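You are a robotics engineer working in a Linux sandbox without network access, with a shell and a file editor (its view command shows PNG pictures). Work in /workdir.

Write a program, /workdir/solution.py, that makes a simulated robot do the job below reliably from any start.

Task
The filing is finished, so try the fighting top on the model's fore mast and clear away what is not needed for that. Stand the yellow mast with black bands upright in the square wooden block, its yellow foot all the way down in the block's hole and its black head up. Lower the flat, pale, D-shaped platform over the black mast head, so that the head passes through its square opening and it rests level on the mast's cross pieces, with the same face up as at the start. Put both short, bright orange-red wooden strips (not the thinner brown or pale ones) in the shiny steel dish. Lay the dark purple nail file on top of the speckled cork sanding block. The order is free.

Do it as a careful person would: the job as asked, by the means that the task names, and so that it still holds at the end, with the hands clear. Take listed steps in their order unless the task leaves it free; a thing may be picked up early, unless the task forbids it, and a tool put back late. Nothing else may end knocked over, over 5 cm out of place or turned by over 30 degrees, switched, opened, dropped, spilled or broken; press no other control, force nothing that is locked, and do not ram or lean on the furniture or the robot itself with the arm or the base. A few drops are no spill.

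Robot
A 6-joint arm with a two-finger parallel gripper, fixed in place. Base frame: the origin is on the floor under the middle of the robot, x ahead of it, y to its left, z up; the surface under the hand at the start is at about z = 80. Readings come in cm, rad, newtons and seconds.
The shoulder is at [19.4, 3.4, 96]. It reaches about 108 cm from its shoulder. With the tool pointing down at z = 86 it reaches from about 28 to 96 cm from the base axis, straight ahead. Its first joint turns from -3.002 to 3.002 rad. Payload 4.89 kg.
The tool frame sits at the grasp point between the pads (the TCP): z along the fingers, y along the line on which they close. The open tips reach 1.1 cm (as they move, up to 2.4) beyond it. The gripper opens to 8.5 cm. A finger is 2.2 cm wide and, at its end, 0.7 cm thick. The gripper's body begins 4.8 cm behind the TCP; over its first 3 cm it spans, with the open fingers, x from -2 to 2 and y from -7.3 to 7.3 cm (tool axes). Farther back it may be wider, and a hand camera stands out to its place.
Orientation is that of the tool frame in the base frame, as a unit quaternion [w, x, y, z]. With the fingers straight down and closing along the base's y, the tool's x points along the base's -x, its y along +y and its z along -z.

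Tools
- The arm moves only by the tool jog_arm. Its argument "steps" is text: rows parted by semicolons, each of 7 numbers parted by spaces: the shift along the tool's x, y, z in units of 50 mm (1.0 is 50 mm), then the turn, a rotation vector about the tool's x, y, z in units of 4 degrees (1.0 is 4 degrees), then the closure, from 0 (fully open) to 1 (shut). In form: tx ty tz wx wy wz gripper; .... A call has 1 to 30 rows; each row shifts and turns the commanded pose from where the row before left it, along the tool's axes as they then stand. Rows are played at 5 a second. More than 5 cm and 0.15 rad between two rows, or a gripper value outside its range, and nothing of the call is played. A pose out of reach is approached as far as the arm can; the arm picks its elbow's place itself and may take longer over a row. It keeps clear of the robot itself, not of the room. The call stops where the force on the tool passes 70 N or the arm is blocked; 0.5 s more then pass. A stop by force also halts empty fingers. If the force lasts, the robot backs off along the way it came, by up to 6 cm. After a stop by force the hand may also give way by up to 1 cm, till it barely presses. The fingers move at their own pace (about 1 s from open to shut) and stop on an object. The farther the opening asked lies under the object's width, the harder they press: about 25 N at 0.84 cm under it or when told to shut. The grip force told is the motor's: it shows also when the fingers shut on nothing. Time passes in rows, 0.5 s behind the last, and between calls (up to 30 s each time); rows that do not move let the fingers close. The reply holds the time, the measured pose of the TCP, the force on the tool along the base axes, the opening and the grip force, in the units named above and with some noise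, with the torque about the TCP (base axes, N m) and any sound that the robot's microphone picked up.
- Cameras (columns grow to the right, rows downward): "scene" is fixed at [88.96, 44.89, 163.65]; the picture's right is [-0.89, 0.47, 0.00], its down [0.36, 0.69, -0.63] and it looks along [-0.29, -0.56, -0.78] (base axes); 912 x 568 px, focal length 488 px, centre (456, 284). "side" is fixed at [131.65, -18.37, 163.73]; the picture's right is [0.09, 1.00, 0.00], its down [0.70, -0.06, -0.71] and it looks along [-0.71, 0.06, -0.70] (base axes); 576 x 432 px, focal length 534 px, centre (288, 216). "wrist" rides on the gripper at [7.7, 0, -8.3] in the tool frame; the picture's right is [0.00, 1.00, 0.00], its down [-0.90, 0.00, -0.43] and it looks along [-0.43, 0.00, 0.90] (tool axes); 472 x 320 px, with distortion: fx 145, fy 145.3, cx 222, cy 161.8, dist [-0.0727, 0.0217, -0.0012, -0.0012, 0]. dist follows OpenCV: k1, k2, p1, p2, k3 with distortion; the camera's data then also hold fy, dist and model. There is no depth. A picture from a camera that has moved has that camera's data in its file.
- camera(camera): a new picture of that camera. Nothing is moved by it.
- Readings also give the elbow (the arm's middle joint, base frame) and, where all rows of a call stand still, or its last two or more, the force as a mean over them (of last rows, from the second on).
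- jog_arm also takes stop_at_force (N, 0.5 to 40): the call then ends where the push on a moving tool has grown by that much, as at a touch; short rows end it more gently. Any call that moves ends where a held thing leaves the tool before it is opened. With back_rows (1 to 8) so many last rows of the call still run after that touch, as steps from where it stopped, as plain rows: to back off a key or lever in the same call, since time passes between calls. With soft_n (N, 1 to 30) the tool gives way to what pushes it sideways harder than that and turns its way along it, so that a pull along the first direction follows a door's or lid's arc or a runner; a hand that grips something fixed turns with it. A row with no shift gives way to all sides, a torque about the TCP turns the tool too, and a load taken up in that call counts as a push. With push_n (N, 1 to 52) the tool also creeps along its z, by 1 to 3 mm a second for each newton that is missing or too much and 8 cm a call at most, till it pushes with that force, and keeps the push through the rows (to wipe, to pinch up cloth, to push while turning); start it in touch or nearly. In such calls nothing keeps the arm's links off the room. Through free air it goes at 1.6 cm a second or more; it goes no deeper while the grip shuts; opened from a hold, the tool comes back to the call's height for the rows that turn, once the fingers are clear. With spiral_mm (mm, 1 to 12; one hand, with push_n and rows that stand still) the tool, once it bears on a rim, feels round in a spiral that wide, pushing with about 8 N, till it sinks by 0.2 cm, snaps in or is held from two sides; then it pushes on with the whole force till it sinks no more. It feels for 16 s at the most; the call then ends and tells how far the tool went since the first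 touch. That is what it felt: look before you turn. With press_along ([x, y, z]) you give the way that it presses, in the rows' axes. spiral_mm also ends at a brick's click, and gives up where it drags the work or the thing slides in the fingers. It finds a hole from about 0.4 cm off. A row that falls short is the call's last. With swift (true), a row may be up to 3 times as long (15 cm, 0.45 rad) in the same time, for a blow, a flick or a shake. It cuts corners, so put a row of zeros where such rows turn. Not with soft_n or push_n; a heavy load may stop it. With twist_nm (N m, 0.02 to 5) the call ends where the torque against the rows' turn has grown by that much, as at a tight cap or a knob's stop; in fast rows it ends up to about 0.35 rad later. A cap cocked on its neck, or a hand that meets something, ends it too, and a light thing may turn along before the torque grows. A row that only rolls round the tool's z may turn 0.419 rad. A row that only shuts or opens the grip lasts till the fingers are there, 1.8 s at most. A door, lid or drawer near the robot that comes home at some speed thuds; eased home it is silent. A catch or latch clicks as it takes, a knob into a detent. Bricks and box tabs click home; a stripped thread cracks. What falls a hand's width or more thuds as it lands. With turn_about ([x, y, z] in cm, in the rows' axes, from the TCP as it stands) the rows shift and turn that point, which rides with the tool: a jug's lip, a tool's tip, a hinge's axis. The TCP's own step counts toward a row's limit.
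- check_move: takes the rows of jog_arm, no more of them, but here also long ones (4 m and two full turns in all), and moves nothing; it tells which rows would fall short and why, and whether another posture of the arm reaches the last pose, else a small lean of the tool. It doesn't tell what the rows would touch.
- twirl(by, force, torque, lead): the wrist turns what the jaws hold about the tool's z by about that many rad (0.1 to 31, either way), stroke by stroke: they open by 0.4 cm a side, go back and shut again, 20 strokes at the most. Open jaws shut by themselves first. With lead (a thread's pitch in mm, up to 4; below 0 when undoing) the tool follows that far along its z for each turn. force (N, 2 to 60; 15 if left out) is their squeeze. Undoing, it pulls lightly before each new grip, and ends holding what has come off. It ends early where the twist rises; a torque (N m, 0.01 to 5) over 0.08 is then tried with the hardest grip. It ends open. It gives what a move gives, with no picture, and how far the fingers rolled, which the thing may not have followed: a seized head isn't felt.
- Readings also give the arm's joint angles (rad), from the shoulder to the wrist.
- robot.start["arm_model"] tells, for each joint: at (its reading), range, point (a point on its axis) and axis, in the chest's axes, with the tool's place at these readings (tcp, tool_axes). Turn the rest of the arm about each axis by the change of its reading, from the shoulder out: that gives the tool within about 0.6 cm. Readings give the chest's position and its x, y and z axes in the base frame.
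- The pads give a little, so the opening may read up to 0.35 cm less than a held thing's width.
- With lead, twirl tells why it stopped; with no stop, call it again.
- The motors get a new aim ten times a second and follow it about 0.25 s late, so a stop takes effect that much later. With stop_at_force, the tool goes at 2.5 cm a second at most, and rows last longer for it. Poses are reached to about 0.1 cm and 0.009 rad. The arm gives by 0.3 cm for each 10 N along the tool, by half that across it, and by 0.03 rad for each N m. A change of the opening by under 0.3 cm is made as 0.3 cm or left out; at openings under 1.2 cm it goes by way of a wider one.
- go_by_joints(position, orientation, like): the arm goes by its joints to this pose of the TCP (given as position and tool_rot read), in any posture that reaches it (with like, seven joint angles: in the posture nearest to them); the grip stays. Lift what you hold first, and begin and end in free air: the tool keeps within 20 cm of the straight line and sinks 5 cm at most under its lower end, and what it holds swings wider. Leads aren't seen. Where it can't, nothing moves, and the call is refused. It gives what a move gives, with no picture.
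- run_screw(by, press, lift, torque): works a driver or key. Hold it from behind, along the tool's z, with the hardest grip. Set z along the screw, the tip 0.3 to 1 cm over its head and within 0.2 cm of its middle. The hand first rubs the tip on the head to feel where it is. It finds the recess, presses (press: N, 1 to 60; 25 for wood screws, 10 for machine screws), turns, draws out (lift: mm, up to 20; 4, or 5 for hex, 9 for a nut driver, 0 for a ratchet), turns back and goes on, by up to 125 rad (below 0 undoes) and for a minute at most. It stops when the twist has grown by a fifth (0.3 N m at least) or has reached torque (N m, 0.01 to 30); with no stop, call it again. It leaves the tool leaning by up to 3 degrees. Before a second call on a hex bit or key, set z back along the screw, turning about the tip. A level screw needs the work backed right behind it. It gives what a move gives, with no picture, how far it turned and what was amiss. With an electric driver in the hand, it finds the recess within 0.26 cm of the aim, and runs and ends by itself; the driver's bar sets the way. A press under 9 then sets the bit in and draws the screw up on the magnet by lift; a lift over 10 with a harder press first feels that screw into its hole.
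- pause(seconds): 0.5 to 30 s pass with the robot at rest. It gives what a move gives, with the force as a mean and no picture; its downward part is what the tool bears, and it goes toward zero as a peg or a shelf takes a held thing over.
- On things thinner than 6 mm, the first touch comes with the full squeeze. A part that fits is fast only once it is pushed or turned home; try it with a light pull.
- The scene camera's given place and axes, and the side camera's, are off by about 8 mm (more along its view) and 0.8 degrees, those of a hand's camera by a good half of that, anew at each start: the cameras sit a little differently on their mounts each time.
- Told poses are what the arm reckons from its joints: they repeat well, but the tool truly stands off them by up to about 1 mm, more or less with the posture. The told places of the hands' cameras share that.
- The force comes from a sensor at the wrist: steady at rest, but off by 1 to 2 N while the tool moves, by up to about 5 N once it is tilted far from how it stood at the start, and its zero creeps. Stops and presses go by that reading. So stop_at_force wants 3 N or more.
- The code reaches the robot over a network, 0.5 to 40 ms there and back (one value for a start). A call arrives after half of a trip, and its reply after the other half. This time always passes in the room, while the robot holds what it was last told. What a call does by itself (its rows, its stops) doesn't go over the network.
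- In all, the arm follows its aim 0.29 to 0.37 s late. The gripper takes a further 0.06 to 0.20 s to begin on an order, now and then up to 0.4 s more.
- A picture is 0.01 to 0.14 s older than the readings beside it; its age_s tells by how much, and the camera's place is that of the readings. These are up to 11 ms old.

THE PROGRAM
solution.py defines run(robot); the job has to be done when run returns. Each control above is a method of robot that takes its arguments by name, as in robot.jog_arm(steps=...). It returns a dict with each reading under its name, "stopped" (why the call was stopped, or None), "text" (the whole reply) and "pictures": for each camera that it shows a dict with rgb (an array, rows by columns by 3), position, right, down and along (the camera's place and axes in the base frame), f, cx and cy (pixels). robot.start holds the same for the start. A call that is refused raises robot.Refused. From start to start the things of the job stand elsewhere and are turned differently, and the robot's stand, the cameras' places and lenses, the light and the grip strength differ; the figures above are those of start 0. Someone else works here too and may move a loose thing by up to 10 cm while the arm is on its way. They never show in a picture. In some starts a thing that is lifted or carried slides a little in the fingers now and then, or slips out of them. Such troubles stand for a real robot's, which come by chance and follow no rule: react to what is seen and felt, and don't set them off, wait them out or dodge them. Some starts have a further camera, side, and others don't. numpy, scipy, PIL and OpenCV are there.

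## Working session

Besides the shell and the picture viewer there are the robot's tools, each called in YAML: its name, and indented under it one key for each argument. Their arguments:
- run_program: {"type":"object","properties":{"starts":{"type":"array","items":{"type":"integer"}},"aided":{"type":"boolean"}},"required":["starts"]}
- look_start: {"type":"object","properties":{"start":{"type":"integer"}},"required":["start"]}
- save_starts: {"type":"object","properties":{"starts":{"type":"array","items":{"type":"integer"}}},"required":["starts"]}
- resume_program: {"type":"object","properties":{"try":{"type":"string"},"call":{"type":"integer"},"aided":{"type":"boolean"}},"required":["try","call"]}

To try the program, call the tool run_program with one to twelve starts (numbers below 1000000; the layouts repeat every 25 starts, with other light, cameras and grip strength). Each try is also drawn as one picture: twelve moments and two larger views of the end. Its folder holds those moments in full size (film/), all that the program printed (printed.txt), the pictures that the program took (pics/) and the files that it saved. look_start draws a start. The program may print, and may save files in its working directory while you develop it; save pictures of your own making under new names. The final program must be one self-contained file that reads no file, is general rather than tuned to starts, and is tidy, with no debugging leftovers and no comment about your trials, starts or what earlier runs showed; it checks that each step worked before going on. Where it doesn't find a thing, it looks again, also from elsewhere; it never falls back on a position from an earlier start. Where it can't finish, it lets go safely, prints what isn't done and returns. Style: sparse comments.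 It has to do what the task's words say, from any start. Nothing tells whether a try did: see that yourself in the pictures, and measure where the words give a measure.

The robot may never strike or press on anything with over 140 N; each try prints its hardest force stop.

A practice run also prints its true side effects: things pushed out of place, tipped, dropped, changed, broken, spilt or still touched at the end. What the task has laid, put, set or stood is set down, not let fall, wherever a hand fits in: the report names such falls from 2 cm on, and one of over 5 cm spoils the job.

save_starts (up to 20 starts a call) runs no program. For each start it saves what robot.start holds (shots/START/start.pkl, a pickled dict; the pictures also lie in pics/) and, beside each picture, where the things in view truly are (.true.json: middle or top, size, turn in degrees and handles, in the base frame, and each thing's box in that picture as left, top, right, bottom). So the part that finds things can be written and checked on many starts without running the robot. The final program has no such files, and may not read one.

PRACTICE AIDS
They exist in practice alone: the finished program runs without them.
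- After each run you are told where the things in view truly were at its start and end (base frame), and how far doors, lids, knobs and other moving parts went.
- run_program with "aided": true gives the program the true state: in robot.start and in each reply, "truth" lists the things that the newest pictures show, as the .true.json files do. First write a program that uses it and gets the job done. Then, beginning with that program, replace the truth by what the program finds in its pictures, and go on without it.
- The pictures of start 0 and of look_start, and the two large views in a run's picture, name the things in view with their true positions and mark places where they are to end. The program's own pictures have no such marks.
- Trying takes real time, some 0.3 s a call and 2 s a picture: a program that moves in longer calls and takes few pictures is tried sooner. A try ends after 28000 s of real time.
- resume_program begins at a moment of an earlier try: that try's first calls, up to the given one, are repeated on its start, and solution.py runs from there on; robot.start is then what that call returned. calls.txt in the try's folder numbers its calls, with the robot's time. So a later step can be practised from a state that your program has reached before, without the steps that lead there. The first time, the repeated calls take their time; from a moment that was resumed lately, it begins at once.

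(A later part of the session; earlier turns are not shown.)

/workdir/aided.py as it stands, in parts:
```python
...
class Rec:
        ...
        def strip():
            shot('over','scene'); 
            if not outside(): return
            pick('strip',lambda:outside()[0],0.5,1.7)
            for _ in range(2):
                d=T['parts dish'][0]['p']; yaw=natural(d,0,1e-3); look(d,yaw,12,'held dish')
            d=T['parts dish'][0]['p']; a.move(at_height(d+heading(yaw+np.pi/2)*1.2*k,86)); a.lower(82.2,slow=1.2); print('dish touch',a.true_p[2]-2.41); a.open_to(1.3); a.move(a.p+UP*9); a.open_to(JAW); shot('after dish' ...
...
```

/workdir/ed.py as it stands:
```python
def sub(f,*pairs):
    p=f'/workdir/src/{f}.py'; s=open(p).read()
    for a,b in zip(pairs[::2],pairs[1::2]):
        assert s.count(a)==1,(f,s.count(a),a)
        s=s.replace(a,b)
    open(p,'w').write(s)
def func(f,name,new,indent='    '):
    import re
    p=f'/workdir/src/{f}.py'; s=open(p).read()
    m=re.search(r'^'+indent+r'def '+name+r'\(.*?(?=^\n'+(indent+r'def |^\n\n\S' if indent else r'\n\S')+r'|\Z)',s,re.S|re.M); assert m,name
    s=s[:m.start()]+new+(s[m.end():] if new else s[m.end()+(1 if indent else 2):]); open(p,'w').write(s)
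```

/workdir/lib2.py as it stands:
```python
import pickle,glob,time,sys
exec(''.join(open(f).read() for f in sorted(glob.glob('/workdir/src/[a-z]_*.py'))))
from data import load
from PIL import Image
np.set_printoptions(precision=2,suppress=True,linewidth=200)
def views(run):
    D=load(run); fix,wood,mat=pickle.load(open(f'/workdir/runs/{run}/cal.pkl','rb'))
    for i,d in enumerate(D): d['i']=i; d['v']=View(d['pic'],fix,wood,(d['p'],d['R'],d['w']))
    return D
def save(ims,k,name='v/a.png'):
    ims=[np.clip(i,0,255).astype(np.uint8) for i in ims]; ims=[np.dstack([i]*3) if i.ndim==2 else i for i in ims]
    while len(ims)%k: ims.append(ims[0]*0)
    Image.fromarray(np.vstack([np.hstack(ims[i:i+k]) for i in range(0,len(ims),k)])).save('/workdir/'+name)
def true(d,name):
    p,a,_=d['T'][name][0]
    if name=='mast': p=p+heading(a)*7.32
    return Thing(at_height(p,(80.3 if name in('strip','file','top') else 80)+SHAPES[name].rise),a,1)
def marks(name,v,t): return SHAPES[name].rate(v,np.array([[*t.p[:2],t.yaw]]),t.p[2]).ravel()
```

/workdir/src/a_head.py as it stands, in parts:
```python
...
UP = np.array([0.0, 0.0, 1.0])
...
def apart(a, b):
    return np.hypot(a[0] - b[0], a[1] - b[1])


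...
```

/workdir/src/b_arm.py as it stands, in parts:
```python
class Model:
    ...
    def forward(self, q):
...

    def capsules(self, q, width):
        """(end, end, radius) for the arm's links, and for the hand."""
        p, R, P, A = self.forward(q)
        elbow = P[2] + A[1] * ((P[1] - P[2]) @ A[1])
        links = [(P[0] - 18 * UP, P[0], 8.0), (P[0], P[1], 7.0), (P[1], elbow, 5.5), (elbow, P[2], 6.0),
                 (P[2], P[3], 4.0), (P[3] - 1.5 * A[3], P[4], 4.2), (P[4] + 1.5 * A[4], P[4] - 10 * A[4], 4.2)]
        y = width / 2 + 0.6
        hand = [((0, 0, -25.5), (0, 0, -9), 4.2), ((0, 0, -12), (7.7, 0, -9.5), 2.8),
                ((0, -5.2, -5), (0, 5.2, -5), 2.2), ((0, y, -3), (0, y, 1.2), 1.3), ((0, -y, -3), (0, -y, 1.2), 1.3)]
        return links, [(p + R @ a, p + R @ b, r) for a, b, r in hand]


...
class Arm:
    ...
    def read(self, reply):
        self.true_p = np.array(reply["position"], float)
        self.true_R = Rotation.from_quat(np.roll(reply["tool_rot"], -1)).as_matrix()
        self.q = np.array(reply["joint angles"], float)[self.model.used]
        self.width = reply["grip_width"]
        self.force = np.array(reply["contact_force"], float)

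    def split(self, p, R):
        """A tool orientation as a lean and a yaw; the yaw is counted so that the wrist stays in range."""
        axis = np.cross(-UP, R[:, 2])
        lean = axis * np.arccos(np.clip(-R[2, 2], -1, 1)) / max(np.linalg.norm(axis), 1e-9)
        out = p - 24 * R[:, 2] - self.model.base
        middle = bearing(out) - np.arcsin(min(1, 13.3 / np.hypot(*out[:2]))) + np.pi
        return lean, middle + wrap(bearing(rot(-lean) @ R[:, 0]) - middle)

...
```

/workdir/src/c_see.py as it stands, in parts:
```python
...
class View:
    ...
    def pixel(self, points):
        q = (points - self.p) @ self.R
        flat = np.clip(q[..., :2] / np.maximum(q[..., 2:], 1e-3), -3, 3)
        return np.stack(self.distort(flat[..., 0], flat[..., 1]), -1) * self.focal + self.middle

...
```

run_program:
  starts: [2,4,8,13]
  aided: true

```text
start 2: the program ran to its end; ended at 466 s after 260 calls; force stops 0; side effects: none; picture: runs/016_start2/film.png
truly, at the start (base frame, cm): fore mast middle [61.7, -4.8, 81.8], turned 45.0 degrees; mast block socket top [42.4, -28.3, 80.8], turned -135.0 degrees; fighting top middle [76.2, -27.1, 80.5], turned -131.0 degrees; mast crosstrees top [55.0, -11.5, 82.6], turned 45.0 degrees; notched trestletree middle [80.8, -37.9, 80.5], turned -6.0 degrees; parts dish top [25.8, -48.9, 81.0], turned 42.0 degrees; notched trestletree middle [84.4, -41.1, 80.5], turned 28.0 degrees; nail file middle [80.0, -23.5, 80.5], turned -57.0 degrees; sanding block middle [82.7, 6.2, 81.5], turned 162.0 degrees; pin vice middle [78.6, -16.3, 81.0], turned -67.0 degrees; mast holding block middle [42.4, -28.3, 82.1], turned -135.0 degrees; walnut batten middle [69.2, -28.5, 80.4], turned -174.0 degrees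; glue tube cap middle [81.8, -15.2, 81.0], turned 174.0 degrees; glue tube middle [81.6, -17.1, 80.7], turned 174.0 degrees; black bottle cap middle [82.3, -22.2, 80.7], turned -135.0 degrees; marker cap middle [87.1, -12.6, 80.7], turned 111.0 degrees
truly, at the end (base frame, cm): fore mast middle [42.4, -28.3, 95.5], turned -135.0 degrees; mast block socket top [42.4, -28.3, 80.8], turned -135.0 degrees; fighting top middle [42.6, -28.5, 105.2], turned -135.0 degrees; mast crosstrees top [42.4, -28.3, 105.0], turned -135.0 degrees; notched trestletree middle [25.0, -50.2, 81.1], turned -70.0 degrees; parts dish top [25.8, -48.9, 81.0], turned 42.0 degrees; notched trestletree middle [27.1, -49.1, 81.1], turned -70.0 degrees; nail file middle [82.9, 6.0, 83.2], turned -18.0 degrees; sanding block middle [82.7, 6.2, 81.5], turned 162.0 degrees; mast holding block middle [42.4, -28.3, 82.1], turned -135.0 degrees; walnut batten middle [69.2, -28.5, 80.4], turned -174.0 degrees; empty zip bag middle [69.1, -36.5, 80.4], its own corners [[72.8, -29.6, 80.4], [60.7, -35.3, 80.4], [64.6, -43.7, 80.4], [76.8, -37.9, 80.4]], 100% lying open; drill switch middle [48.4, -70.0, 97.7], turned to -12.0 degrees (shut -12.0, open 12.0); steel parts dish middle [25.8, -48.9, 81.5], turned 42.0 degrees
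truly, parts that move: drill switch turns from -12 (shut) to 12 (open) degrees: -12 at the start, -12 to -12 on the way, -12 at the end; drill quill slides from 0 (shut) to 30 (open) mm: -0 at the start, -0 to -0 on the way, -0 at the end; drill feed lever turns from 0 (shut) to 60 (open) degrees: -0 at the start, -0 to -0 on the way, -0 at the end; drill chuck turns from 0 (shut) to 360 (open) degrees: 0 at the start, 0 to 0 on the way, 0 at the end; serving bobbin slides from 0 (shut) to 130 (open) mm: 0 at the start, 0 to 0 on the way, 0 at the end
Done.

start 4: the program ran to its end; ended at 1168 s after 583 calls; force stops 0; side effects: none; picture: runs/016_start4/film.png
truly, at the start (base frame, cm): fore mast middle [58.1, -1.3, 81.8], turned 45.0 degrees; mast block socket top [38.9, -24.7, 80.8], turned -135.0 degrees; fighting top middle [72.7, -23.5, 80.5], turned -131.0 degrees; mast crosstrees top [51.4, -7.9, 82.6], turned 45.0 degrees; notched trestletree middle [57.5, -53.2, 80.5], turned 83.0 degrees; parts dish top [23.6, -25.9, 81.0], turned -47.0 degrees; notched trestletree middle [79.8, -36.5, 80.5], turned 101.0 degrees; nail file middle [76.4, -20.0, 80.5], turned -57.0 degrees; sanding block middle [83.0, 10.5, 81.5], turned 47.0 degrees; mast holding block middle [38.9, -24.7, 82.1], turned -135.0 degrees; steel parts dish middle [23.6, -25.9, 81.5], turned -47.0 degrees; walnut batten middle [65.7, -25.0, 80.4], turned -174.0 degrees; empty zip bag middle [65.5, -32.9, 80.4], its own corners [[69.3, -26.0, 80.4], [57.1, -31.8, 80.4], [61.1, -40.1, 80.4], [73.2, -34.4, 80.4]], 100% lying open; pin vice middle [75.1, -12.7, 81.0], turned -67.0 degrees
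truly, at the end (base frame, cm): 
truly, parts that move: drill switch turns from -12 (shut) to 12 (open) degrees: -12 at the start, -12 to -12 on the way, -12 at the end; drill quill slides from 0 (shut) to 30 (open) mm: -0 at the start, -0 to -0 on the way, -0 at the end; drill feed lever turns from 0 (shut) to 60 (open) degrees: -0 at the start, -0 to -0 on the way, -0 at the end; drill chuck turns from 0 (shut) to 360 (open) degrees: 0 at the start, 0 to 0 on the way, 0 at the end; sanding disc turns from 0 (shut) to 360 (open) degrees: 0 at the start, 0 to 0 on the way, 0 at the end; sander switch turns from -12 (shut) to 12 (open) degrees: -12 at the start, -12 to -12 on the way, -12 at the end; serving bobbin slides from 0 (shut) to 130 (open) mm: 0 at the start, 0 to 0 on the way, 0 at the end; serving lay shaft turns from 0 (shut) to 360 (open) degrees: -0 at the start, -0 to -0 on the way, -0 at the end
Not done: put both strips in the dish (the orange strip was not found)

start 8: the program ran to its end; ended at 588 s after 339 calls; force stops 0; side effects: nail file was dropped, not set down; picture: runs/016_start8/film.png
truly, at the start (base frame, cm): fore mast middle [61.7, -4.8, 81.8], turned 45.0 degrees; mast block socket top [42.4, -28.3, 80.8], turned -135.0 degrees; fighting top middle [76.2, -27.1, 80.5], turned -131.0 degrees; mast crosstrees top [55.0, -11.5, 82.6], turned 45.0 degrees; notched trestletree middle [70.2, -54.4, 80.5], turned 175.0 degrees; parts dish top [17.7, -56.4, 81.0], turned -110.0 degrees; notched trestletree middle [82.0, -41.4, 80.5], turned -151.0 degrees; nail file middle [79.9, -23.5, 80.5], turned -57.0 degrees; sanding block middle [80.3, 19.8, 81.5], turned 173.0 degrees
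truly, at the end (base frame, cm): fore mast middle [42.4, -28.3, 95.5], turned -135.0 degrees; mast block socket top [42.4, -28.3, 80.8], turned -135.0 degrees; fighting top middle [42.3, -28.3, 105.2], turned -135.0 degrees; mast crosstrees top [42.4, -28.3, 105.0], turned -135.0 degrees; notched trestletree middle [18.7, -56.2, 81.1], turned 100.0 degrees; parts dish top [17.7, -56.4, 81.0], turned -110.0 degrees; notched trestletree middle [16.5, -56.8, 81.1], turned 96.0 degrees; nail file middle [80.4, 19.8, 83.2], turned -7.0 degrees; sanding block middle [79.7, 20.3, 81.5], turned -178.0 degrees; mast holding block middle [42.4, -28.3, 82.1], turned -135.0 degrees; walnut batten middle [69.2, -28.5, 80.4], turned -174.0 degrees; empty zip bag middle [69.1, -36.5, 80.4], its own corners [[72.8, -29.6, 80.4], [60.7, -35.3, 80.4], [64.6, -43.7, 80.4], [76.8, -37.9, 80.4]], 100% lying open; drill switch middle [48.4, -70.0, 97.7], turned to -12.0 degrees (shut -12.0, open 12.0)
truly, parts that move: drill switch turns from -12 (shut) to 12 (open) degrees: -12 at the start, -12 to -12 on the way, -12 at the end; drill quill slides from 0 (shut) to 30 (open) mm: -0 at the start, -0 to -0 on the way, -0 at the end; drill feed lever turns from 0 (shut) to 60 (open) degrees: -0 at the start, -0 to -0 on the way, -0 at the end; drill chuck turns from 0 (shut) to 360 (open) degrees: 0 at the start, 0 to 0 on the way, 0 at the end; serving bobbin slides from 0 (shut) to 130 (open) mm: 0 at the start, 0 to 0 on the way, 0 at the end; serving lay shaft turns from 0 (shut) to 360 (open) degrees: -0 at the start, -0 to -0 on the way, -0 at the end; serving crank turns from 0 (shut) to 360 (open) degrees: -0 at the start, -0 to -0 on the way, -0 at the end; sander switch turns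 from -12 (shut) to 12 (open) degrees: -12 at the start, -12 to -12 on the way, -12 at the end
Done.

start 13: the program ran to its end; ended at 886 s after 469 calls; force stops 0; side effects: none; picture: runs/016_start13/film.png
truly, at the start (base frame, cm): fore mast middle [54.6, -4.8, 81.8], turned 45.0 degrees; mast block socket top [35.4, -28.3, 80.8], turned -135.0 degrees; fighting top middle [69.1, -27.1, 80.5], turned -131.0 degrees; mast crosstrees top [47.9, -11.5, 82.6], turned 45.0 degrees; notched trestletree middle [50.7, -54.4, 80.5], turned 69.0 degrees; parts dish top [23.1, -45.5, 81.0], turned 12.0 degrees; notched trestletree middle [66.7, -46.3, 80.5], turned 29.0 degrees; nail file middle [72.9, -23.5, 80.5], turned -57.0 degrees; sanding block middle [71.5, 11.7, 81.5], turned -114.0 degrees; pin vice middle [71.6, -16.3, 81.0], turned -67.0 degrees; glue tube cap middle [74.7, -15.2, 81.0], turned 174.0 degrees; glue tube middle [74.6, -17.1, 80.7], turned 174.0 degrees; marker cap middle [80.0, -12.6, 80.7], turned 111.0 degrees; steel rule middle [80.0, -13.5, 80.3], turned 106.0 degrees; black bottle cap middle [75.3, -22.2, 80.7], turned -135.0 degrees; paper scrap middle [77.3, -21.0, 80.4], its own corners [[76.4, -18.4, 80.3], [73.3, -22.0, 80.3], [79.3, -24.5, 80.4], [80.2, -20.9, 80.6]], 100% lying open
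truly, at the end (base frame, cm): fore mast middle [35.1, -28.6, 95.6], turned 37.0 degrees; mast block socket top [35.1, -28.6, 80.8], turned -143.0 degrees; fighting top middle [35.1, -28.5, 105.2], turned -143.0 degrees; mast crosstrees top [35.1, -28.6, 105.0], turned 37.0 degrees; notched trestletree middle [23.7, -44.6, 81.3], turned 129.0 degrees; parts dish top [23.1, -45.5, 81.0], turned 12.0 degrees; notched trestletree middle [22.9, -45.6, 81.1], turned 108.0 degrees; nail file middle [72.3, 11.4, 83.2], turned 65.0 degrees; sanding block middle [71.6, 11.6, 81.5], turned -114.0 degrees; mast holding block middle [35.1, -28.6, 82.1], turned -143.0 degrees; steel parts dish middle [23.1, -45.5, 81.5], turned 12.0 degrees; drill switch middle [41.3, -70.0, 97.7], turned to -12.0 degrees (shut -12.0, open 12.0); empty zip bag middle [62.0, -36.5, 80.4], its own corners [[65.7, -29.6, 80.4], [53.6, -35.3, 80.4], [57.5, -43.7, 80.4], [69.7, -37.9, 80.4]], 100% lying open; walnut batten middle [62.1, -28.4, 80.4], turned -174.0 degrees
truly, parts that move: drill switch turns from -12 (shut) to 12 (open) degrees: -12 at the start, -12 to -12 on the way, -12 at the end; drill quill slides from 0 (shut) to 30 (open) mm: -0 at the start, -0 to -0 on the way, -0 at the end; drill chuck turns from 0 (shut) to 360 (open) degrees: 0 at the start, 0 to 0 on the way, 0 at the end; serving bobbin slides from 0 (shut) to 130 (open) mm: 0 at the start, 0 to 0 on the way, 0 at the end
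Not done: lay the nail file on the sanding block (the arm met something (None))
```

```bash
cd /workdir && N=34 python3 notable.py 016 | cut -c1-170
```

```text
016_start2 END t 465.6 calls 260 cpu 21 cal 0.012 probes 1 park 0 Fmax 6 low {'confcork': 0.72}
     #32 [grip strip] ~FORCED strip [28.73, -49.02, 89.8]
     #34 [grip strip] !! clear_strip Dropped it slipped out of the fingers
     #37 [grip strip] ~MOVED strip [ 36.  -47.7  80.2] -60.0 180
     #50 ~held strip err [-0.52 -0.04  0.6 ] tilt 179 yaw -70.0
     #63 [grip strip] !! confirm Trouble the orange strip is not where it was
     #81 [grip strip] ~FORCED strip [38.01, -47.97, 89.89]
     #83 [grip strip] !! clear_strip Dropped it slipped out of the fingers
     #86 [grip strip] ~MOVED strip [ 48.5 -47.7  80.5] -30.0 0
     #98 ~held strip err [-0.95 -0.03  1.1 ] tilt 0 yaw -70.0
     #120 [grip file] !! grip Dropped it slipped out of the fingers
     #135 [grip file] ~FORCED file [88.4, 3.93, 89.96]
     #137 [grip file] !! lay_file Dropped it slipped out of the fingers
     #140 [lay_file #139] ~MOVED file [82.6 -0.6 80.4] -24.0 2
     #161 [set_down #154] ~MOVED file [82.9  6.  83.2] -18.0 0
     #178 [grip mast] ~FORCED mast [56.84, -11.09, 95.88]
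     #180 [grip mast] !! come_to_block Dropped it slipped out of the fingers
     #183 [stand_mast #182] ~MOVED mast [ 61.1 -14.9  81.8] 76.0 85
     #216 [seat_mast #212] ~MOVED mast [ 42.4 -28.5  95.6] -135.0 1
016_start4 END t 1168.0 calls 583 cpu 71 cal 0.016 probes 1 park 0 Fmax 6 low {}
     #30 [grip strip] ~FORCED strip [60.58, -33.2, 89.84]
     #32 [grip strip] !! clear_strip Dropped it slipped out of the fingers
     #35 [grip strip] ~MOVED strip [ 72.4 -35.1  80.5] 102.0 2
     #40 [grip fallen] !! confirm Trouble the orange strip is not where it was
     #49 [grip fallen] !! confirm Trouble the orange strip is not where it was
     #58 [grip fallen] !! confirm Trouble the orange strip is not where it was
     #74 [grip fallen] ~FORCED strip [23.29, -27.85, 87.17]
     #76 [grip fallen] !! clear_strip Dropped it slipped out of the fingers
     #79 [grip fallen] ~MOVED strip [ 26.3 -28.   82.3] 111.0 25
     #92 [sweep #87] = inspect strip None
     #126 [sweep #121] = inspect strip None
     #132 [sweep #121] = inspect strip None
     #144 [sweep #133] = inspect strip None
     #146 [sweep #133] = inspect strip None
     #146 [sweep #133] !! inspect Blocked no room for the arm
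     #170 [sweep #147] = inspect strip None
     #172 [sweep #147] !! inspect Blocked no room for the arm
     #174 [sweep #147] !! inspect Blocked no room for the arm
     #174 [sweep #147] !! clear_strip Missing the orange strip was not found
     #174 [put_back #175] > put_back  #175 t344
     #189 [grip file] ~FORCED file [83.2, -6.09, 89.83]
     #191 [grip file] !! lay_file Dropped it slipped out of the fingers
     #194 [lay_file #193] ~MOVED file [77.4 -8.9 80.8] -30.0 176
     #207 ~held file err [ 0.39  0.04 -0.26] tilt 176 yaw 45.0
     #239 [grip mast] ~FORCED mast [39.56, -24.2, 93.72]
     #241 [grip mast] !! sight_foot Dropped it slipped out of the fingers
     #292 [grip top] ~FORCED top [51.18, -22.16, 107.85]
     #294 [grip top] !! find_head Dropped it slipped out of the fingers
     #332 [sweep #330] = inspect strip None
     #332 [sweep #330] !! inspect Blocked no room for the arm
     #344 [sweep #333] = inspect strip None
     #344 [sweep #333] !! inspect Blocked no room for the arm
     #344 [sweep #333] !! inspect Blocked no room for the arm
     #367 [sweep #345] = inspect strip None
016_start8 END t 587.7 calls 339 cpu 27 cal 0.014 probes 1 park 0 Fmax 6 low {'conffallen': 0.49}
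     #23 [grip strip] !! confirm Trouble the orange strip is not where it was
     #41 [grip strip] ~FORCED strip [37.84, -53.2, 89.84]
     #43 [grip strip] !! clear_strip Dropped it slipped out of the fingers
     #46 [grip strip] ~MOVED strip [ 45.4 -52.1  80.2] 155.0 0
     #58 [grip fallen] ~FORCED strip [29.28, -54.58, 89.93]
     #60 [grip fallen] !! clear_strip Dropped it slipped out of the fingers
     #63 [grip fallen] ~MOVED strip [ 42.8 -54.6  80.2] 141.0 180
     #75 [grip fallen] !! grip Trouble the fingers missed the orange strip
     #90 [grip fallen] !! grip Trouble the fingers missed the orange strip
     #105 [grip fallen] !! grip Trouble the fingers missed the orange strip
     #133 [sweep #130] = inspect strip None
     #135 [sweep #130] = inspect strip None
     #147 [sweep #136] = inspect strip None
     #183 [grip file] ~FORCED file [86.06, 18.91, 88.03]
     #185 [grip file] !! lay_file Dropped it slipped out of the fingers
     #188 [lay_file #187] ~MOVED file [79.8 14.6 80.2] -6.0 180
     #201 [grip file] ~MOVED cork [79.7 20.3 81.5] -178.0 0
     #226 [grip mast] ~FORCED mast [66.31, 0.1, 95.7]
     #228 [grip mast] !! come_to_block Dropped it slipped out of the fingers
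     #231 [stand_mast #230] ~MOVED mast [62.8 -3.4 81.8] 45.0 85
     #263 [seat_mast #259] ~MOVED mast [ 42.5 -28.4  95.6] -135.0 1
     #280 [grip top] ~FORCED top [42.75, -28.66, 114.24]
     #283 [grip top] !! fit_top Dropped it slipped out of the fingers
     #287 [fit_top #285] ~MOVED top [ 61.1 -49.1  80.5] -76.0 0
     #295 [fit_top #285] = inspect top None
016_start13 END t 886.0 calls 469 cpu 31 cal 0.014 probes 1 park 0 Fmax 41 low {'confstrip': 0.71}
     #30 [grip strip] ~FORCED strip [55.87, -45.99, 89.87]
     #32 [grip strip] !! clear_strip Dropped it slipped out of the fingers
     #35 [grip strip] ~MOVED strip [ 63.4 -46.3  80.5] 50.0 180
     #47 [grip fallen] ~FORCED strip [22.53, -47.38, 87.64]
     #49 [grip fallen] !! clear_strip Dropped it slipped out of the fingers
     #52 [grip fallen] ~MOVED strip [ 22.9 -45.6  81.1] 108.0 180
     #65 [sweep #60] = inspect strip None
     #101 [grip file] ~FORCED file [76.22, -28.53, 89.31]
     #103 [grip file] !! lay_file Dropped it slipped out of the fingers
     #106 [lay_file #105] ~MOVED file [ 73.8 -22.9  80.8] -52.0 158
     #119 [grip file] !! lay_file Dropped it slipped out of the fingers
     #122 [lay_file #121] ~MOVED file [ 74.  -23.1  80.5] -53.0 179
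     #135 ~held file err [-0.1  -0.06  0.61] tilt 174 yaw 65.0
     #139 [set_down #136] !! set_down Dropped it slipped out of the fingers
     #147 F15 pick file
     #147 [grip file] ~MOVED file [72.2 11.4 83.2] 65.0 180
     #147 [grip file] !! confirm Trouble the nail file is not where it was
     #154 F15 pick file
     #154 [grip file] !! confirm Trouble the nail file is not where it was
     #161 F16 pick file
     #161 [pick file] !! pick Trouble the arm met something (None)
     #167 F15 pick file
     #167 [pick file] !! pick Trouble the arm met something (None)
     #173 F15 pick file
     #173 [grip file] !! confirm Trouble the nail file is not where it was
     #175 [put_back #175] > put_back  #175 t333
     #192 [grip mast] ~FORCED mast [36.52, -27.52, 96.41]
     #194 [grip mast] !! come_to_block Dropped it slipped out of the fingers
     #197 [stand_mast #196] ~MOVED mast [ 45.  -34.2  82. ] -74.0 85
     #208 F35 grip mast
     #208 [grip mast] !! grip Trouble the arm met something (None)
     #218 F9 pick mast
     #220 F37 grip mast
     #220 [grip mast] !! grip Trouble the arm met something (None)
```

```bash
cd /workdir && cat > pv.py <<'E'
# usage: pv.py run:pic[:name[:half]] ...   crops round the true place of a thing
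from lib2 import *
ims=[]; C={}
for a in sys.argv[1:]:
    run,i,*r=a.split(':'); run=run.replace('s','_start'); D=C.get(run) or C.setdefault(run,views(run)); d=D[int(i)]; v=d['v']
    if not r: ims.append(cv2.resize(v.rgb[:,76:396],(400,400),interpolation=cv2.INTER_CUBIC)); continue
    size=int(r[1]) if len(r)>1 else 70
    t=min(d['T'][r[0]],key=lambda t:apart(t[0],d['p']) if len(r)<3 else -t[0][2]); x,y=v.pixel(t[0]).astype(int); print(a,d['tag'][-30:],t)
    x,y=np.clip(x,0,471),np.clip(y,0,319)
    ims.append(cv2.resize(np.pad(v.rgb,((size,size),(size,size),(0,0)))[y:y+2*size,x:x+2*size],(400,400),interpolation=cv2.INTER_CUBIC))
save(ims,min(4,len(ims)))
E
cat > seg.py <<'E'
import sys,re
run,a,b=sys.argv[1].replace('s','_start') if '_' not in sys.argv[1] else sys.argv[1],int(sys.argv[2]),int(sys.argv[3]); n=0; full=len(sys.argv)>4; pic=''
for l in open(f'/workdir/runs/{run}/dbg.txt'):
    l=l.strip()
    if l.startswith('.jog'): n=int(l.split()[1])
    if l.startswith('.pic'): pic+=' p'+l.split()[1]; continue
    if a<=n<=b and (full or not l.startswith('.jog')):
        print((pic[-12:]+' ' if pic else '')+re.sub(r'stopped in row (\d+): the force.*','TOUCH',l)[:150])
    if full or not l.startswith('.jog') or n<a: pic=''
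E
python3 seg.py 016s4 33 62; echo; python3 seg.py 016s8 62 108; echo; python3 seg.py 016s8 186 215
```

```text
 p11 ~MOVED strip [ 72.4 -35.1  80.5] 102.0 2
= inspect dish ([ 23.49 -25.89  82.9 ] 0.0 s0.80 ERR [-0.11  0.01] -43.0, )
= count_strips  0
= strips_cleared  False
> clear_strip  #36 t72
 p12 = find_fallen_strip strip ([ 74.72 -24.23  84.75] 124.4 s0.82 ERR [ 7.66 -8.05] 22.4, )
> pick fallen strip #38 t76
= choose_grasp fallen strip Grasp[-1.6   0.   -0.3   0.5   1.7   0.84]
> grip fallen strip #40 t80
 p13 !! confirm Trouble the orange strip is not where it was
 p14 = inspect dish ([ 23.52 -25.86  82.9 ] 0.0 s0.82 ERR [-0.08  0.04] -43.0, )
= count_strips  0
= strips_cleared  False
> clear_strip  #45 t88
 p15 = find_fallen_strip strip ([ 80.45 -30.3   82.15] 85.2 s0.87 ERR [ 5.46 -7.62] -16.8, )
> pick fallen strip #47 t92
= choose_grasp fallen strip Grasp[0.  0.  0.  0.5 1.7 0. ]
> grip fallen strip #49 t99
 p16 !! confirm Trouble the orange strip is not where it was
 p17 = inspect dish ([ 23.49 -25.86  82.9 ] 0.0 s0.81 ERR [-0.11  0.04] -43.0, )
= count_strips  0
= strips_cleared  False
> clear_strip  #54 t107
 p18 = find_fallen_strip strip ([ 70.25 -29.32  84.75] 111.7 s0.84 ERR [ 6.16 -0.14] 9.7, )
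> pick fallen strip #56 t111
= choose_grasp fallen strip Grasp[ 1.6   3.14 -0.3   0.5   1.7   0.84]
> grip fallen strip #58 t120
 p19 !! confirm Trouble the orange strip is not where it was
 p20 = inspect dish ([ 23.53 -25.83  82.9 ] 0.0 s0.80 ERR [-0.07  0.07] -43.0, )
= count_strips  0
= strips_cleared  False
> clear_strip  #63 t129

 p18 ~MOVED strip [ 42.8 -54.6  80.2] 141.0 180
= inspect dish ([ 17.56 -56.32  82.9 ] 0.0 s0.96 ERR [-0.14  0.08] 20.0, )
= count_strips  0
= strips_cleared  False
> clear_strip  #64 t118
 p19 = find_fallen_strip strip ([ 42.65 -54.56  80.25] 141.3 s0.83 ERR [0.14 0.06] 0.3, )
> pick fallen strip #66 t120
= choose_grasp fallen strip Grasp[-1.6   0.    0.    0.5   1.7   0.24]
> grip fallen strip #68 t125
 p20 = confirm fallen strip [ 42.65 -54.74  80.25] 144.5 s0.71 ERR [0.04 0.2 ] 3.5
!! grip Trouble the fingers missed the orange strip
 p21 = inspect dish ([ 17.59 -56.29  82.9 ] 0.0 s0.96 ERR [-0.11  0.11] 20.0, )
= count_strips  0
= strips_cleared  False
> clear_strip  #79 t140
 p22 = find_fallen_strip strip ([ 42.71 -54.45  80.25] 139.6 s0.90 ERR [0.18 0.09] -0.4, )
> pick fallen strip #81 t143
= choose_grasp fallen strip Grasp[-1.6   3.14  0.    0.5   1.7   0.24]
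> grip fallen strip #83 t152
 p23 = confirm fallen strip [ 42.74 -54.38  80.25] 138.5 s0.49 ERR [0.2  0.02] -1.5
!! grip Trouble the fingers missed the orange strip
 p24 = inspect dish ([ 17.59 -56.33  82.9 ] 0.0 s0.96 ERR [-0.11  0.07] 20.0, )
= count_strips  0
= strips_cleared  False
> clear_strip  #94 t170
 p25 = find_fallen_strip strip ([ 42.66 -54.12  81.05] 139.5 s0.90 ERR [ 0.37 -0.06] 0.5, )
> pick fallen strip #96 t172
= choose_grasp fallen strip Grasp[-0.8   0.    0.    0.5   1.7   0.12]
> grip fallen strip #98 t177
 p26 = confirm fallen strip [ 42.48 -54.12  81.05] 142.8 s0.64 ERR [0.51 0.03] 3.8
!! grip Trouble the fingers missed the orange strip
 p27 = inspect dish ([ 17.56 -56.33  82.9 ] 0.0 s0.96 ERR [-0.14  0.07] 20.0, )
= count_strips  0
= strips_cleared  False
> clear_strip  #109 t194

= file_laid  False
> lay_file  #187 t326
 p48 ~MOVED file [79.8 14.6 80.2] -6.0 180
 p49 = inspect file ([79.66 14.65 80.2 ] 174.2 s0.83 ERR [ 0.15 -0.04] 0.2, )
> pick file #191 t332
= choose_grasp file Grasp[-6.    0.    0.    1.9   2.9   0.36]
> grip file #193 t338
 p50 = confirm file [79.44 14.65 80.2 ] 174.0 s0.98 ERR [ 0.37 -0.01] 0.0
 p51 ~held file err [-0.31 -0.01  0.06] tilt 180 yaw -7.0
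~MOVED cork [79.7 20.3 81.5] -178.0 0
= confirm cork [80.01 20.22 83.  ] 179.0 s0.81 ERR [-0.31  0.07] -3.0
> set_down  #202 t350
 p52 ~MOVED file [80.4 19.8 83.2] -7.0 180
= file_laid  True
= mast_stands  False
> stand_mast  #211 t364
> sweep  #211 t364
= sweep  ()
= leads block [ 42. -28.] 0.95 | [ 52. -15.] 0.47 | [107.   3.] 0.40 | [60. 10.] 0.30 | [101.  12.] 0.30
 p53 = inspect block ([ 42.33 -28.28  84.2 ] 0.0 s0.97 ERR [-0.07  0.02] -45.0, )
> sweep  #213 t370
= sweep  ()
= leads top [ 76. -27.] 0.96 | [42. -1.] 0.37 | [57. 16.] 0.36 | [ 70. -64.] 0.32 | [34. -1.] 0.30
 p54 = inspect top ([ 76.09 -27.06  80.5 ] 228.9 s0.97 ERR [ 0.04 -0.11] -0.1, )
> take_mast  #215 t374
> sweep  #215 t374
= sweep  ()
= leads mast [67.  1.] 0.87 | [72.  5.] 0.30 | [ 55. -10.] 0.30 | [115.  10.] 0.30 | [ 26. -80.] 0.30
```

```bash
cd /workdir && python3 -W ignore pv.py 016s4:12 016s4:18 016s4:24:strip:60:h 016s8:19:strip:40 016s8:20:strip:60 016s8:23:strip:60 016s8:49 016s8:50; python3 seg.py 016s8 69 76 f; python3 seg.py 016s8 194 208 f
```

```text
016s4:24:strip:60:h _strip/find_fallen_strip strip (array([ 26.3, -28. ,  82.3]), np.float64(1.9373154697137058), 25)
016s8:19:strip:40 _strip/find_fallen_strip strip (array([ 42.8, -54.6,  80.2]), np.float64(2.4609142453120048), 180)
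016s8:20:strip:60 len strip/confirm fallen strip (array([ 42.8, -54.6,  80.2]), np.float64(2.4609142453120048), 180)
016s8:23:strip:60 len strip/confirm fallen strip (array([ 42.9, -54.5,  80.2]), np.float64(2.443460952792061), 180)
.jog 70 2  t 126.4 [43.9, -55.62, 83.83] F [0.4, 0.6, -0.2] w 1.63
.jog 71 4 4.0 t 127.8 [43.88, -55.62, 82.92] F [0.4, 0.1, 0.2] w 1.63
.jog 72 21 3.0 t 129.6 [43.89, -55.62, 82.69] F [0.4, 0.9, 1.8] w 1.63 TOUCH
.jog 73 2  t 130.6 [43.89, -55.62, 82.67] F [0.3, 0.9, 3.4] w 1.63
.jog 74 2  t 132.2 [43.89, -55.61, 82.71] F [-0.1, 1.4, 4.9] w 0.0
.jog 75 1  t 133.9 [43.89, -55.6, 82.72] F [0.1, 0.3, 0.2] w 1.67
!! grip Trouble the fingers missed the orange strip
.jog 76 5  t 135.5 [43.9, -55.65, 86.52] F [0.6, 0.2, -0.4] w 1.67
.jog 195 2  t 339.7 [85.41, 13.96, 83.93] F [0.8, 0.0, 0.8] w 2.89
.jog 196 4 4.0 t 341.1 [85.41, 13.97, 83.09] F [1.1, 0.4, -0.1] w 2.89
.jog 197 21 3.0 t 343.8 [85.41, 13.99, 82.37] F [0.8, 0.0, 0.5] w 2.89 TOUCH
.jog 198 2  t 344.9 [85.41, 13.99, 82.37] F [0.4, 0.1, 2.4] w 2.89
.jog 199 2  t 346.5 [85.39, 13.98, 82.43] F [-0.8, 0.1, 4.0] w 1.86
.jog 200 2  t 347.5 [85.38, 14.0, 85.29] F [0.6, 0.5, -0.8] w 1.86
.jog 201 8  t 349.8 [86.14, 18.76, 87.89] F [0.5, 0.4, -0.3] w 1.86
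 p51 ~held file err [-0.31 -0.01  0.06] tilt 180 yaw -7.0
~MOVED cork [79.7 20.3 81.5] -178.0 0
= confirm cork [80.01 20.22 83.  ] 179.0 s0.81 ERR [-0.31  0.07] -3.0
> set_down  #202 t350
.jog 203 2  t 350.9 [85.98, 19.12, 87.91] F [1.1, 0.1, -0.2] w 1.86
.jog 204 6 4.0 t 352.7 [85.95, 19.12, 86.04] F [0.6, 0.3, 0.3] w 1.86
.jog 205 19 3.0 t 355.1 [85.96, 19.14, 85.41] F [1.2, 0.3, -0.1] w 1.86 TOUCH
.jog 206 1  t 356.1 [85.96, 19.14, 85.41] F [0.8, 0.2, 0.0] w 2.81
.jog 207 2  t 357.2 [86.0, 19.13, 88.38] F [1.1, 0.1, -0.4] w 2.81
.jog 208 1  t 358.8 [86.0, 19.14, 88.37] F [1.1, 0.0, -0.4] w 8.51
```

View /workdir/v/a.png

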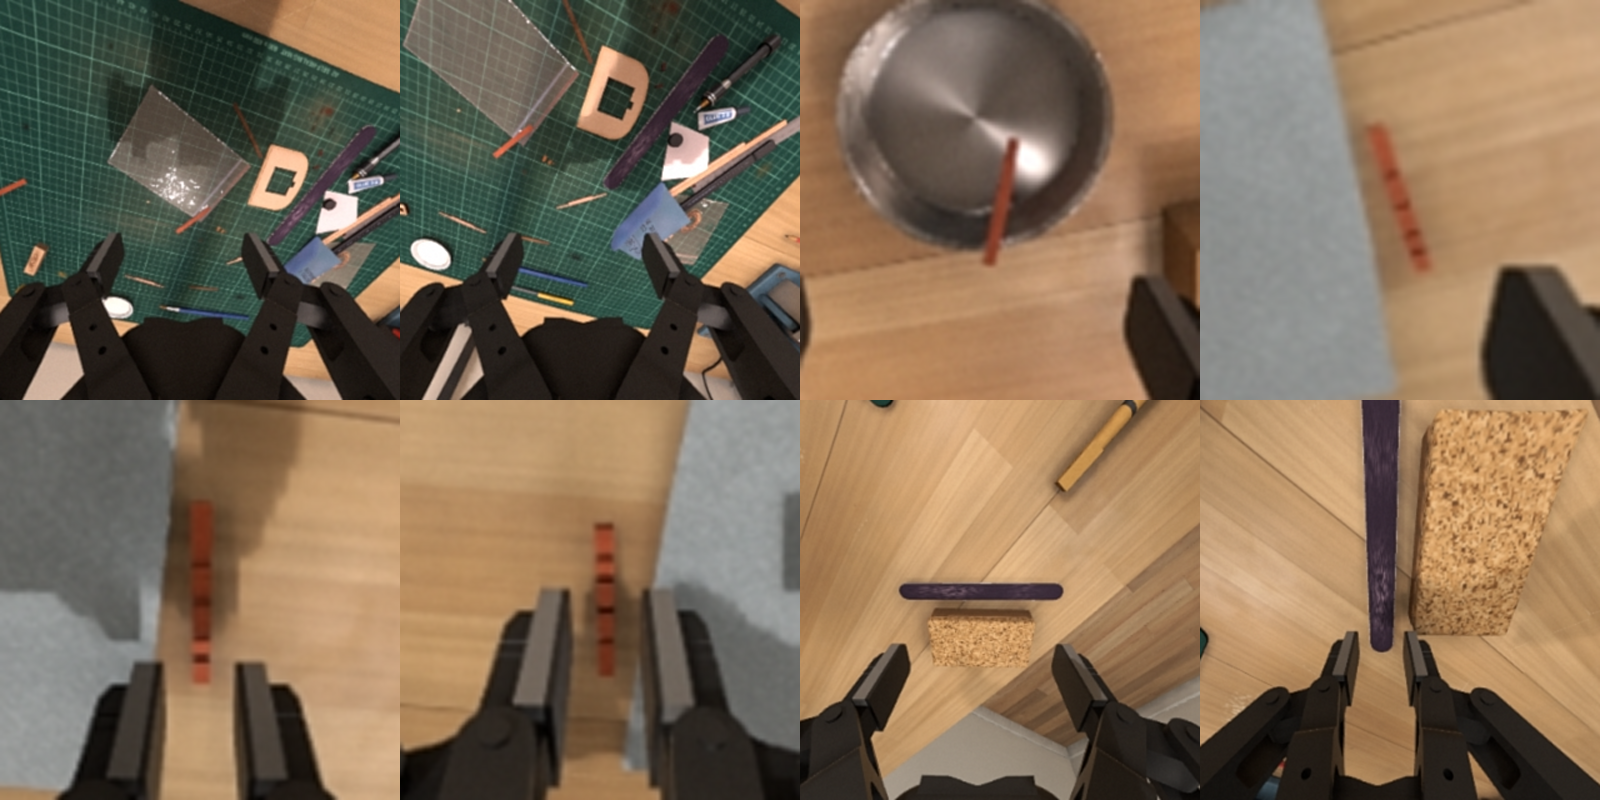

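```bash
cd /workdir && python3 seg.py 016s4 63 133 | cut -c1-130; echo; python3 seg.py 016s8 109 170 | grep -v "dish\|count_\|cleared"; echo;  python3 seg.py 016s13 104 150 | cut -c1-130
```

```text
 p21 = find_fallen_strip strip ([ 72.13 -34.78  81.35] 95.8 s0.80 ERR [0.34 0.24] -6.2, )
> pick fallen strip #65 t133
= choose_grasp fallen strip Grasp[-1.6   0.    0.    0.5   1.7   0.24]
> grip fallen strip #67 t139
 p22 = confirm fallen strip [ 72.4  -34.64  81.35] 96.3 s0.79 ERR [ 0.45 -0.05] -5.7
~FORCED strip [23.29, -27.85, 87.17]
!! clear_strip Dropped it slipped out of the fingers
 p23 ~MOVED strip [ 26.3 -28.   82.3] 111.0 25
= inspect dish ([ 23.5  -25.87  82.9 ] 0.0 s0.82 ERR [-0.1   0.03] -43.0, )
= count_strips  1
= strips_cleared  False
> clear_strip  #80 t161
 p24 p25 p26 = find_fallen_strip strip None
> sweep  #87 t178
= sweep  ()
= leads strip [ 80. -36.] 0.85 | [ 57. -53.] 0.64 | [101.  -1.] 0.45 | [ 26. -65.] 0.30 | [114. -35.] 0.30
 p27 p28 p29 = inspect strip None
 p30 = inspect strip ([ 57.47 -53.21  80.5 ] 83.2 s0.79 ERR [-0.02  0.03] 0.2, )
> pick strip #95 t195
= choose_grasp strip Grasp[0.  0.  0.  0.5 1.7 0. ]
> grip strip #97 t200
 p31 = confirm strip [ 57.5  -53.21  80.5 ] 83.2 s0.88 ERR [-0.01  0.  ] 0.2
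 p32 ~held strip err [-0.03 -0.06  0.1 ] tilt 0 yaw 120.0
= confirm dish [ 23.57 -25.76  82.9 ] 0.0 s0.79 ERR [-0.03  0.14] -43.0
> set_down  #106 t213
 p33 ~MOVED strip [ 22.5 -26.4  81.1] 120.0 0
= inspect dish ([ 23.54 -25.84  82.9 ] 0.0 s0.80 ERR [-0.06  0.06] -43.0, )
= count_strips  1
= strips_cleared  False
> clear_strip  #114 t226
 p34 p35 p36 = find_fallen_strip strip None
> sweep  #121 t242
= sweep  ()
= leads strip [ 80. -36.] 0.85 | [ 57. -53.] 0.64 | [101.  -1.] 0.45 | [ 26. -65.] 0.30 | [114. -35.] 0.30
 p37 p38 p39 = inspect strip None
 p40 p41 p42 = inspect strip None
> sweep  #133 t267

 p28 = find_fallen_strip strip ([ 42.95 -54.24  80.25] 140.6 s0.89 ERR [0.09 0.13] 0.6, )
> pick fallen strip #111 t196
= choose_grasp fallen strip Grasp[-0.8   0.   -0.3   0.5   1.7   0.72]
> grip fallen strip #113 t201
 p29 = confirm fallen strip [ 42.89 -54.36  80.25] 142.6 s0.57 ERR [0.07 0.26] 2.6
 p30 ~held strip err [0.02 0.06 0.39] tilt 179 yaw 96.0
> set_down  #122 t212
 p31 ~MOVED strip [ 16.5 -56.8  81.1] 96.0 180
> clear_strip  #130 t224
> sweep  #130 t224
= sweep  ()
= leads strip [ 82. -41.] 0.92 | [105.  -5.] 0.51 | [ 35. -70.] 0.30 | [ 17. -21.] 0.30 | [124. -42.] 0.30
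 p32 p33 = inspect strip None
 p34 = inspect strip None
> sweep  #136 t236
 p37 p38 p39 = sweep  (, , , )
= leads strip [ 16. -57.] 0.89 | [105.  -5.] 0.47 | [ 70. -54.] 0.46 | [113.  15.] 0.30 | [ 31. -64.] 0.30
 p40 = inspect strip None
 p41 = inspect strip ([ 70.06 -54.35  80.5 ] 174.7 s0.92 ERR [ 0.14 -0.04] -0.3, )
> pick strip #150 t259
= choose_grasp strip Grasp[0.  0.  0.  0.5 1.7 0. ]
> grip strip #152 t264
 p42 = confirm strip [ 70.09 -54.38  80.5 ] 174.2 s0.99 ERR [ 0.11 -0.01] -0.8
 p43 ~held strip err [-0.13  0.06  0.05] tilt 1 yaw 100.0
> set_down  #161 t277
 p44 ~MOVED strip [ 18.7 -56.2  81.1] 100.0 0
= file_laid  False
> lay_file  #170 t290
> sweep  #170 t290
= sweep  ()
= leads cork [80. 19.] 0.89 | [ 29. -71.] 0.30 | [ 34. -65.] 0.30 | [116.  10.] 0.30 | [ -3. -40.] 0.30

= file_laid  False
> lay_file  #105 t195
 p28 ~MOVED file [ 73.8 -22.9  80.8] -52.0 158
 p29 = inspect file ([ 74.01 -22.78  80.5 ] 127.8 s0.94 ERR [-0.03 -0.23] -0.2, )
> pick file #109 t203
= choose_grasp file Grasp[-5.   0.   0.   1.9  2.9  0.3]
> grip file #111 t209
 p30 = confirm file [ 73.93 -23.04  80.5 ] 128.1 s0.97 ERR [-0.19 -0.01] 0.1
!! lay_file Dropped it slipped out of the fingers
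= file_laid  False
> lay_file  #121 t223
 p31 ~MOVED file [ 74.  -23.1  80.5] -53.0 179
 p32 = inspect file ([ 74.02 -23.01  80.5 ] 126.5 s0.91 ERR [ 0.06 -0.07] -0.5, )
> pick file #125 t231
= choose_grasp file Grasp[-5.   0.   0.   1.9  2.9  0.3]
> grip file #127 t237
 p33 = confirm file [ 73.89 -22.99  80.5 ] 126.7 s0.98 ERR [0.15 0.02] -0.3
 p34 ~held file err [-0.1  -0.06  0.61] tilt 174 yaw 65.0
= confirm cork [71.62 11.71 83.  ] 66.5 s0.77 ERR [ 0.05 -0.1 ] 0.5
> set_down  #136 t252
!! set_down Dropped it slipped out of the fingers
= file_laid  False
> lay_file  #141 t260
 p35 p36 = inspect file ([74.27 12.21 80.2 ] 65.1 s0.88 ERR [ 1.44 -2.6 ] 0.1, )
> pick file #145 t267
= choose_grasp file Grasp[-2.    3.14  0.    1.9   2.9   0.12]
> grip file #147 t274
 p37 ~MOVED file [72.2 11.4 83.2] 65.0 180
!! confirm Trouble the nail file is not where it was
= file_laid  False
> lay_file  #150 t277
```

```bash
cd /workdir && python3 seg.py 016s13 190 262 | cut -c1-130; python3 seg.py 016s13 136 140 f
```

```text
~FORCED mast [36.52, -27.52, 96.41]
!! come_to_block Dropped it slipped out of the fingers
= mast_stands  False
> stand_mast  #196 t379
 p48 ~MOVED mast [ 45.  -34.2  82. ] -74.0 85
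= inspect block ([ 35.35 -28.38  84.2 ] 0.0 s0.97 ERR [ 0.05 -0.08] -45.0, )
 p49 = inspect top ([ 69.2  -27.14  80.5 ] 228.6 s0.96 ERR [-0.03  0.1 ] -0.4, )
> take_mast  #200 t386
 p50 p51 = inspect mast ([ 42.82 -27.38  81.97] 465.8 s0.93 ERR [14.48  0.26] -0.2, )
> pick mast #204 t395
= choose_grasp mast Grasp[0.   0.   0.7  1.08 3.4  0.  ]
> grip mast #206 t402
 p52 = confirm mast [ 43.09 -27.59  81.97] 465.6 s0.90 ERR [14.2   0.12] -0.4
!! grip Trouble the arm met something (None)
= mast_stands  False
> stand_mast  #210 t406
 p53 = inspect block ([ 35.35 -28.31  84.2 ] 0.0 s0.97 ERR [ 0.05 -0.11] -42.0, )
 p54 = inspect top ([ 69.2  -27.14  80.5 ] 228.1 s0.96 ERR [-0.03  0.1 ] -0.9, )
> take_mast  #214 t412
 p55 = inspect mast ([ 42.82 -27.55  81.97] 465.9 s0.90 ERR [14.31  0.28] -0.1, )
> pick mast #216 t416
= choose_grasp mast Grasp[0.   0.   0.7  1.08 3.4  0.  ]
> grip mast #218 t422
 p56 = confirm mast [ 43.12 -27.55  81.97] 465.6 s0.90 ERR [14.23  0.07] -0.4
!! grip Trouble the arm met something (None)
= mast_stands  False
> stand_mast  #222 t427
 p57 = inspect block ([ 35.45 -28.4   84.2 ] 0.0 s0.97 ERR [-0.05 -0.1 ] -41.0, )
 p58 = inspect top ([ 69.23 -27.17  80.5 ] 229.0 s0.97 ERR [-0.03  0.14] 0.0, )
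> take_mast  #226 t433
 p59 = inspect mast ([ 42.82 -27.41  81.97] 465.8 s0.90 ERR [14.44  0.27] -0.2, )
> pick mast #228 t436
= choose_grasp mast Grasp[0.   0.   0.7  1.08 3.4  0.  ]
> grip mast #230 t443
 p60 = confirm mast [ 43.05 -27.49  81.97] 465.6 s0.90 ERR [14.3   0.14] -0.4
!! grip Trouble the arm met something (None)
= mast_stands  False
> stand_mast  #234 t448
 p61 = inspect block ([ 35.57 -28.5   84.2 ] 0.0 s0.97 ERR [ 0.07 -0.1 ] -40.0, )
 p62 = inspect top ([ 69.23 -27.17  80.5 ] 229.0 s0.96 ERR [-0.03  0.14] 0.0, )
> take_mast  #238 t454
 p63 = inspect mast ([ 42.87 -27.5   81.97] 465.8 s0.91 ERR [14.35  0.25] -0.2, )
> pick mast #240 t457
= choose_grasp mast Grasp[0.   0.   0.7  1.08 3.4  0.  ]
> grip mast #242 t464
 p64 = confirm mast [ 43.09 -27.61  81.97] 465.4 s0.90 ERR [14.18  0.17] -0.6
!! grip Trouble the arm met something (None)
= mast_stands  False
> stand_mast  #246 t468
 p65 = inspect block ([ 35.61 -28.5   84.2 ] 0.0 s0.97 ERR [ 0.01 -0.1 ] -40.0, )
 p66 = inspect top ([ 69.23 -27.17  80.5 ] 228.1 s0.97 ERR [-0.03  0.14] -0.9, )
> take_mast  #250 t475
 p67 = inspect mast ([ 42.99 -26.8   81.17] 465.8 s0.89 ERR [14.99 -0.05] -0.2, )
> pick mast #252 t478
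= choose_grasp mast Grasp[0.   0.   0.7  1.08 3.4  0.  ]
> grip mast #254 t485
 p68 = confirm mast [ 42.99 -27.25  81.17] 465.5 s0.90 ERR [14.55  0.16] -0.5
 p69 ~held mast err [0.04 0.02 0.14] tilt 0 yaw 40.0
= come_to_block  [ 35.07 -28.73  84.2 ] 217.1 s0.97 ERR [0.1  0.08] 0.1
.jog 137 2  t 253.3 [73.41, 16.2, 87.92] F [0.0, 0.3, 0.1] w 1.88
.jog 138 6 4.0 t 255.2 [73.41, 16.19, 86.1] F [0.4, 0.5, 2.0] w 1.88
.jog 139 19 3.0 t 256.5 [73.45, 16.21, 85.64] F [-0.8, 0.1, 1.7] w 0.0 stopped in row 5: the held thing left the tool; the commanded pose is
!! set_down Dropped it slipped out of the fingers
.jog 140 5  t 258.1 [73.45, 16.22, 89.67] F [0.3, -0.4, -0.8] w 0.0
```

```bash
cd /workdir && cat > e10.py <<'E'
from ed import *
# ---- arm
func('b_arm','capsules','''    def links(self, q):
        """The arm's links as capsules: (end, end, radius)."""
        _, _, P, A = self.forward(q)
        elbow = P[2] + A[1] * ((P[1] - P[2]) @ A[1])
        return [(P[0] - 18 * UP, P[0], 8.0), (P[0], P[1], 7.0), (P[1], elbow, 5.5), (elbow, P[2], 6.0),
                (P[2], P[3], 4.0), (P[3] - 1.5 * A[3], P[4], 4.2), (P[4] + 1.5 * A[4], P[4] - 10 * A[4], 4.2)]


def hand_at(p, R, width):
    """The hand's body, camera, knuckles and fingers as capsules."""
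    y = width / 2 + 0.6
    hand = [((0, 0, -25.5), (0, 0, -9), 4.2), ((0, 0, -12), (7.7, 0, -9.5), 2.8),
            ((0, -5.2, -5), (0, 5.2, -5), 2.2), ((0, y, -3), (0, y, 1.2), 1.3), ((0, -y, -3), (0, -y, 1.2), 1.3)]
    return [(p + R @ a, p + R @ b, r) for a, b, r in hand]
@@''')
s=open('/workdir/src/b_arm.py').read(); print(s[s.index('def hand_at'):][:900])
E
grep -n "def capsules" -A 14 src/b_arm.py | tail -6; sed -n '/def func/,$p' ed.py
```

```text
48-        return links, [(p + R @ a, p + R @ b, r) for a, b, r in hand]
49-
50-
51-def gap(points, capsules):
52-    """The least distance between points and capsules."""
53-    a, b, r = (np.array(part)[:, None] for part in zip(*capsules))
def func(f,name,new,indent='    '):
    import re
    p=f'/workdir/src/{f}.py'; s=open(p).read()
    m=re.search(r'^'+indent+r'def '+name+r'\(.*?(?=^\n'+(indent+r'def |^\n\n\S' if indent else r'\n\S')+r'|\Z)',s,re.S|re.M); assert m,name
    s=s[:m.start()]+new+(s[m.end():] if new else s[m.end()+(1 if indent else 2):]); open(p,'w').write(s)
```

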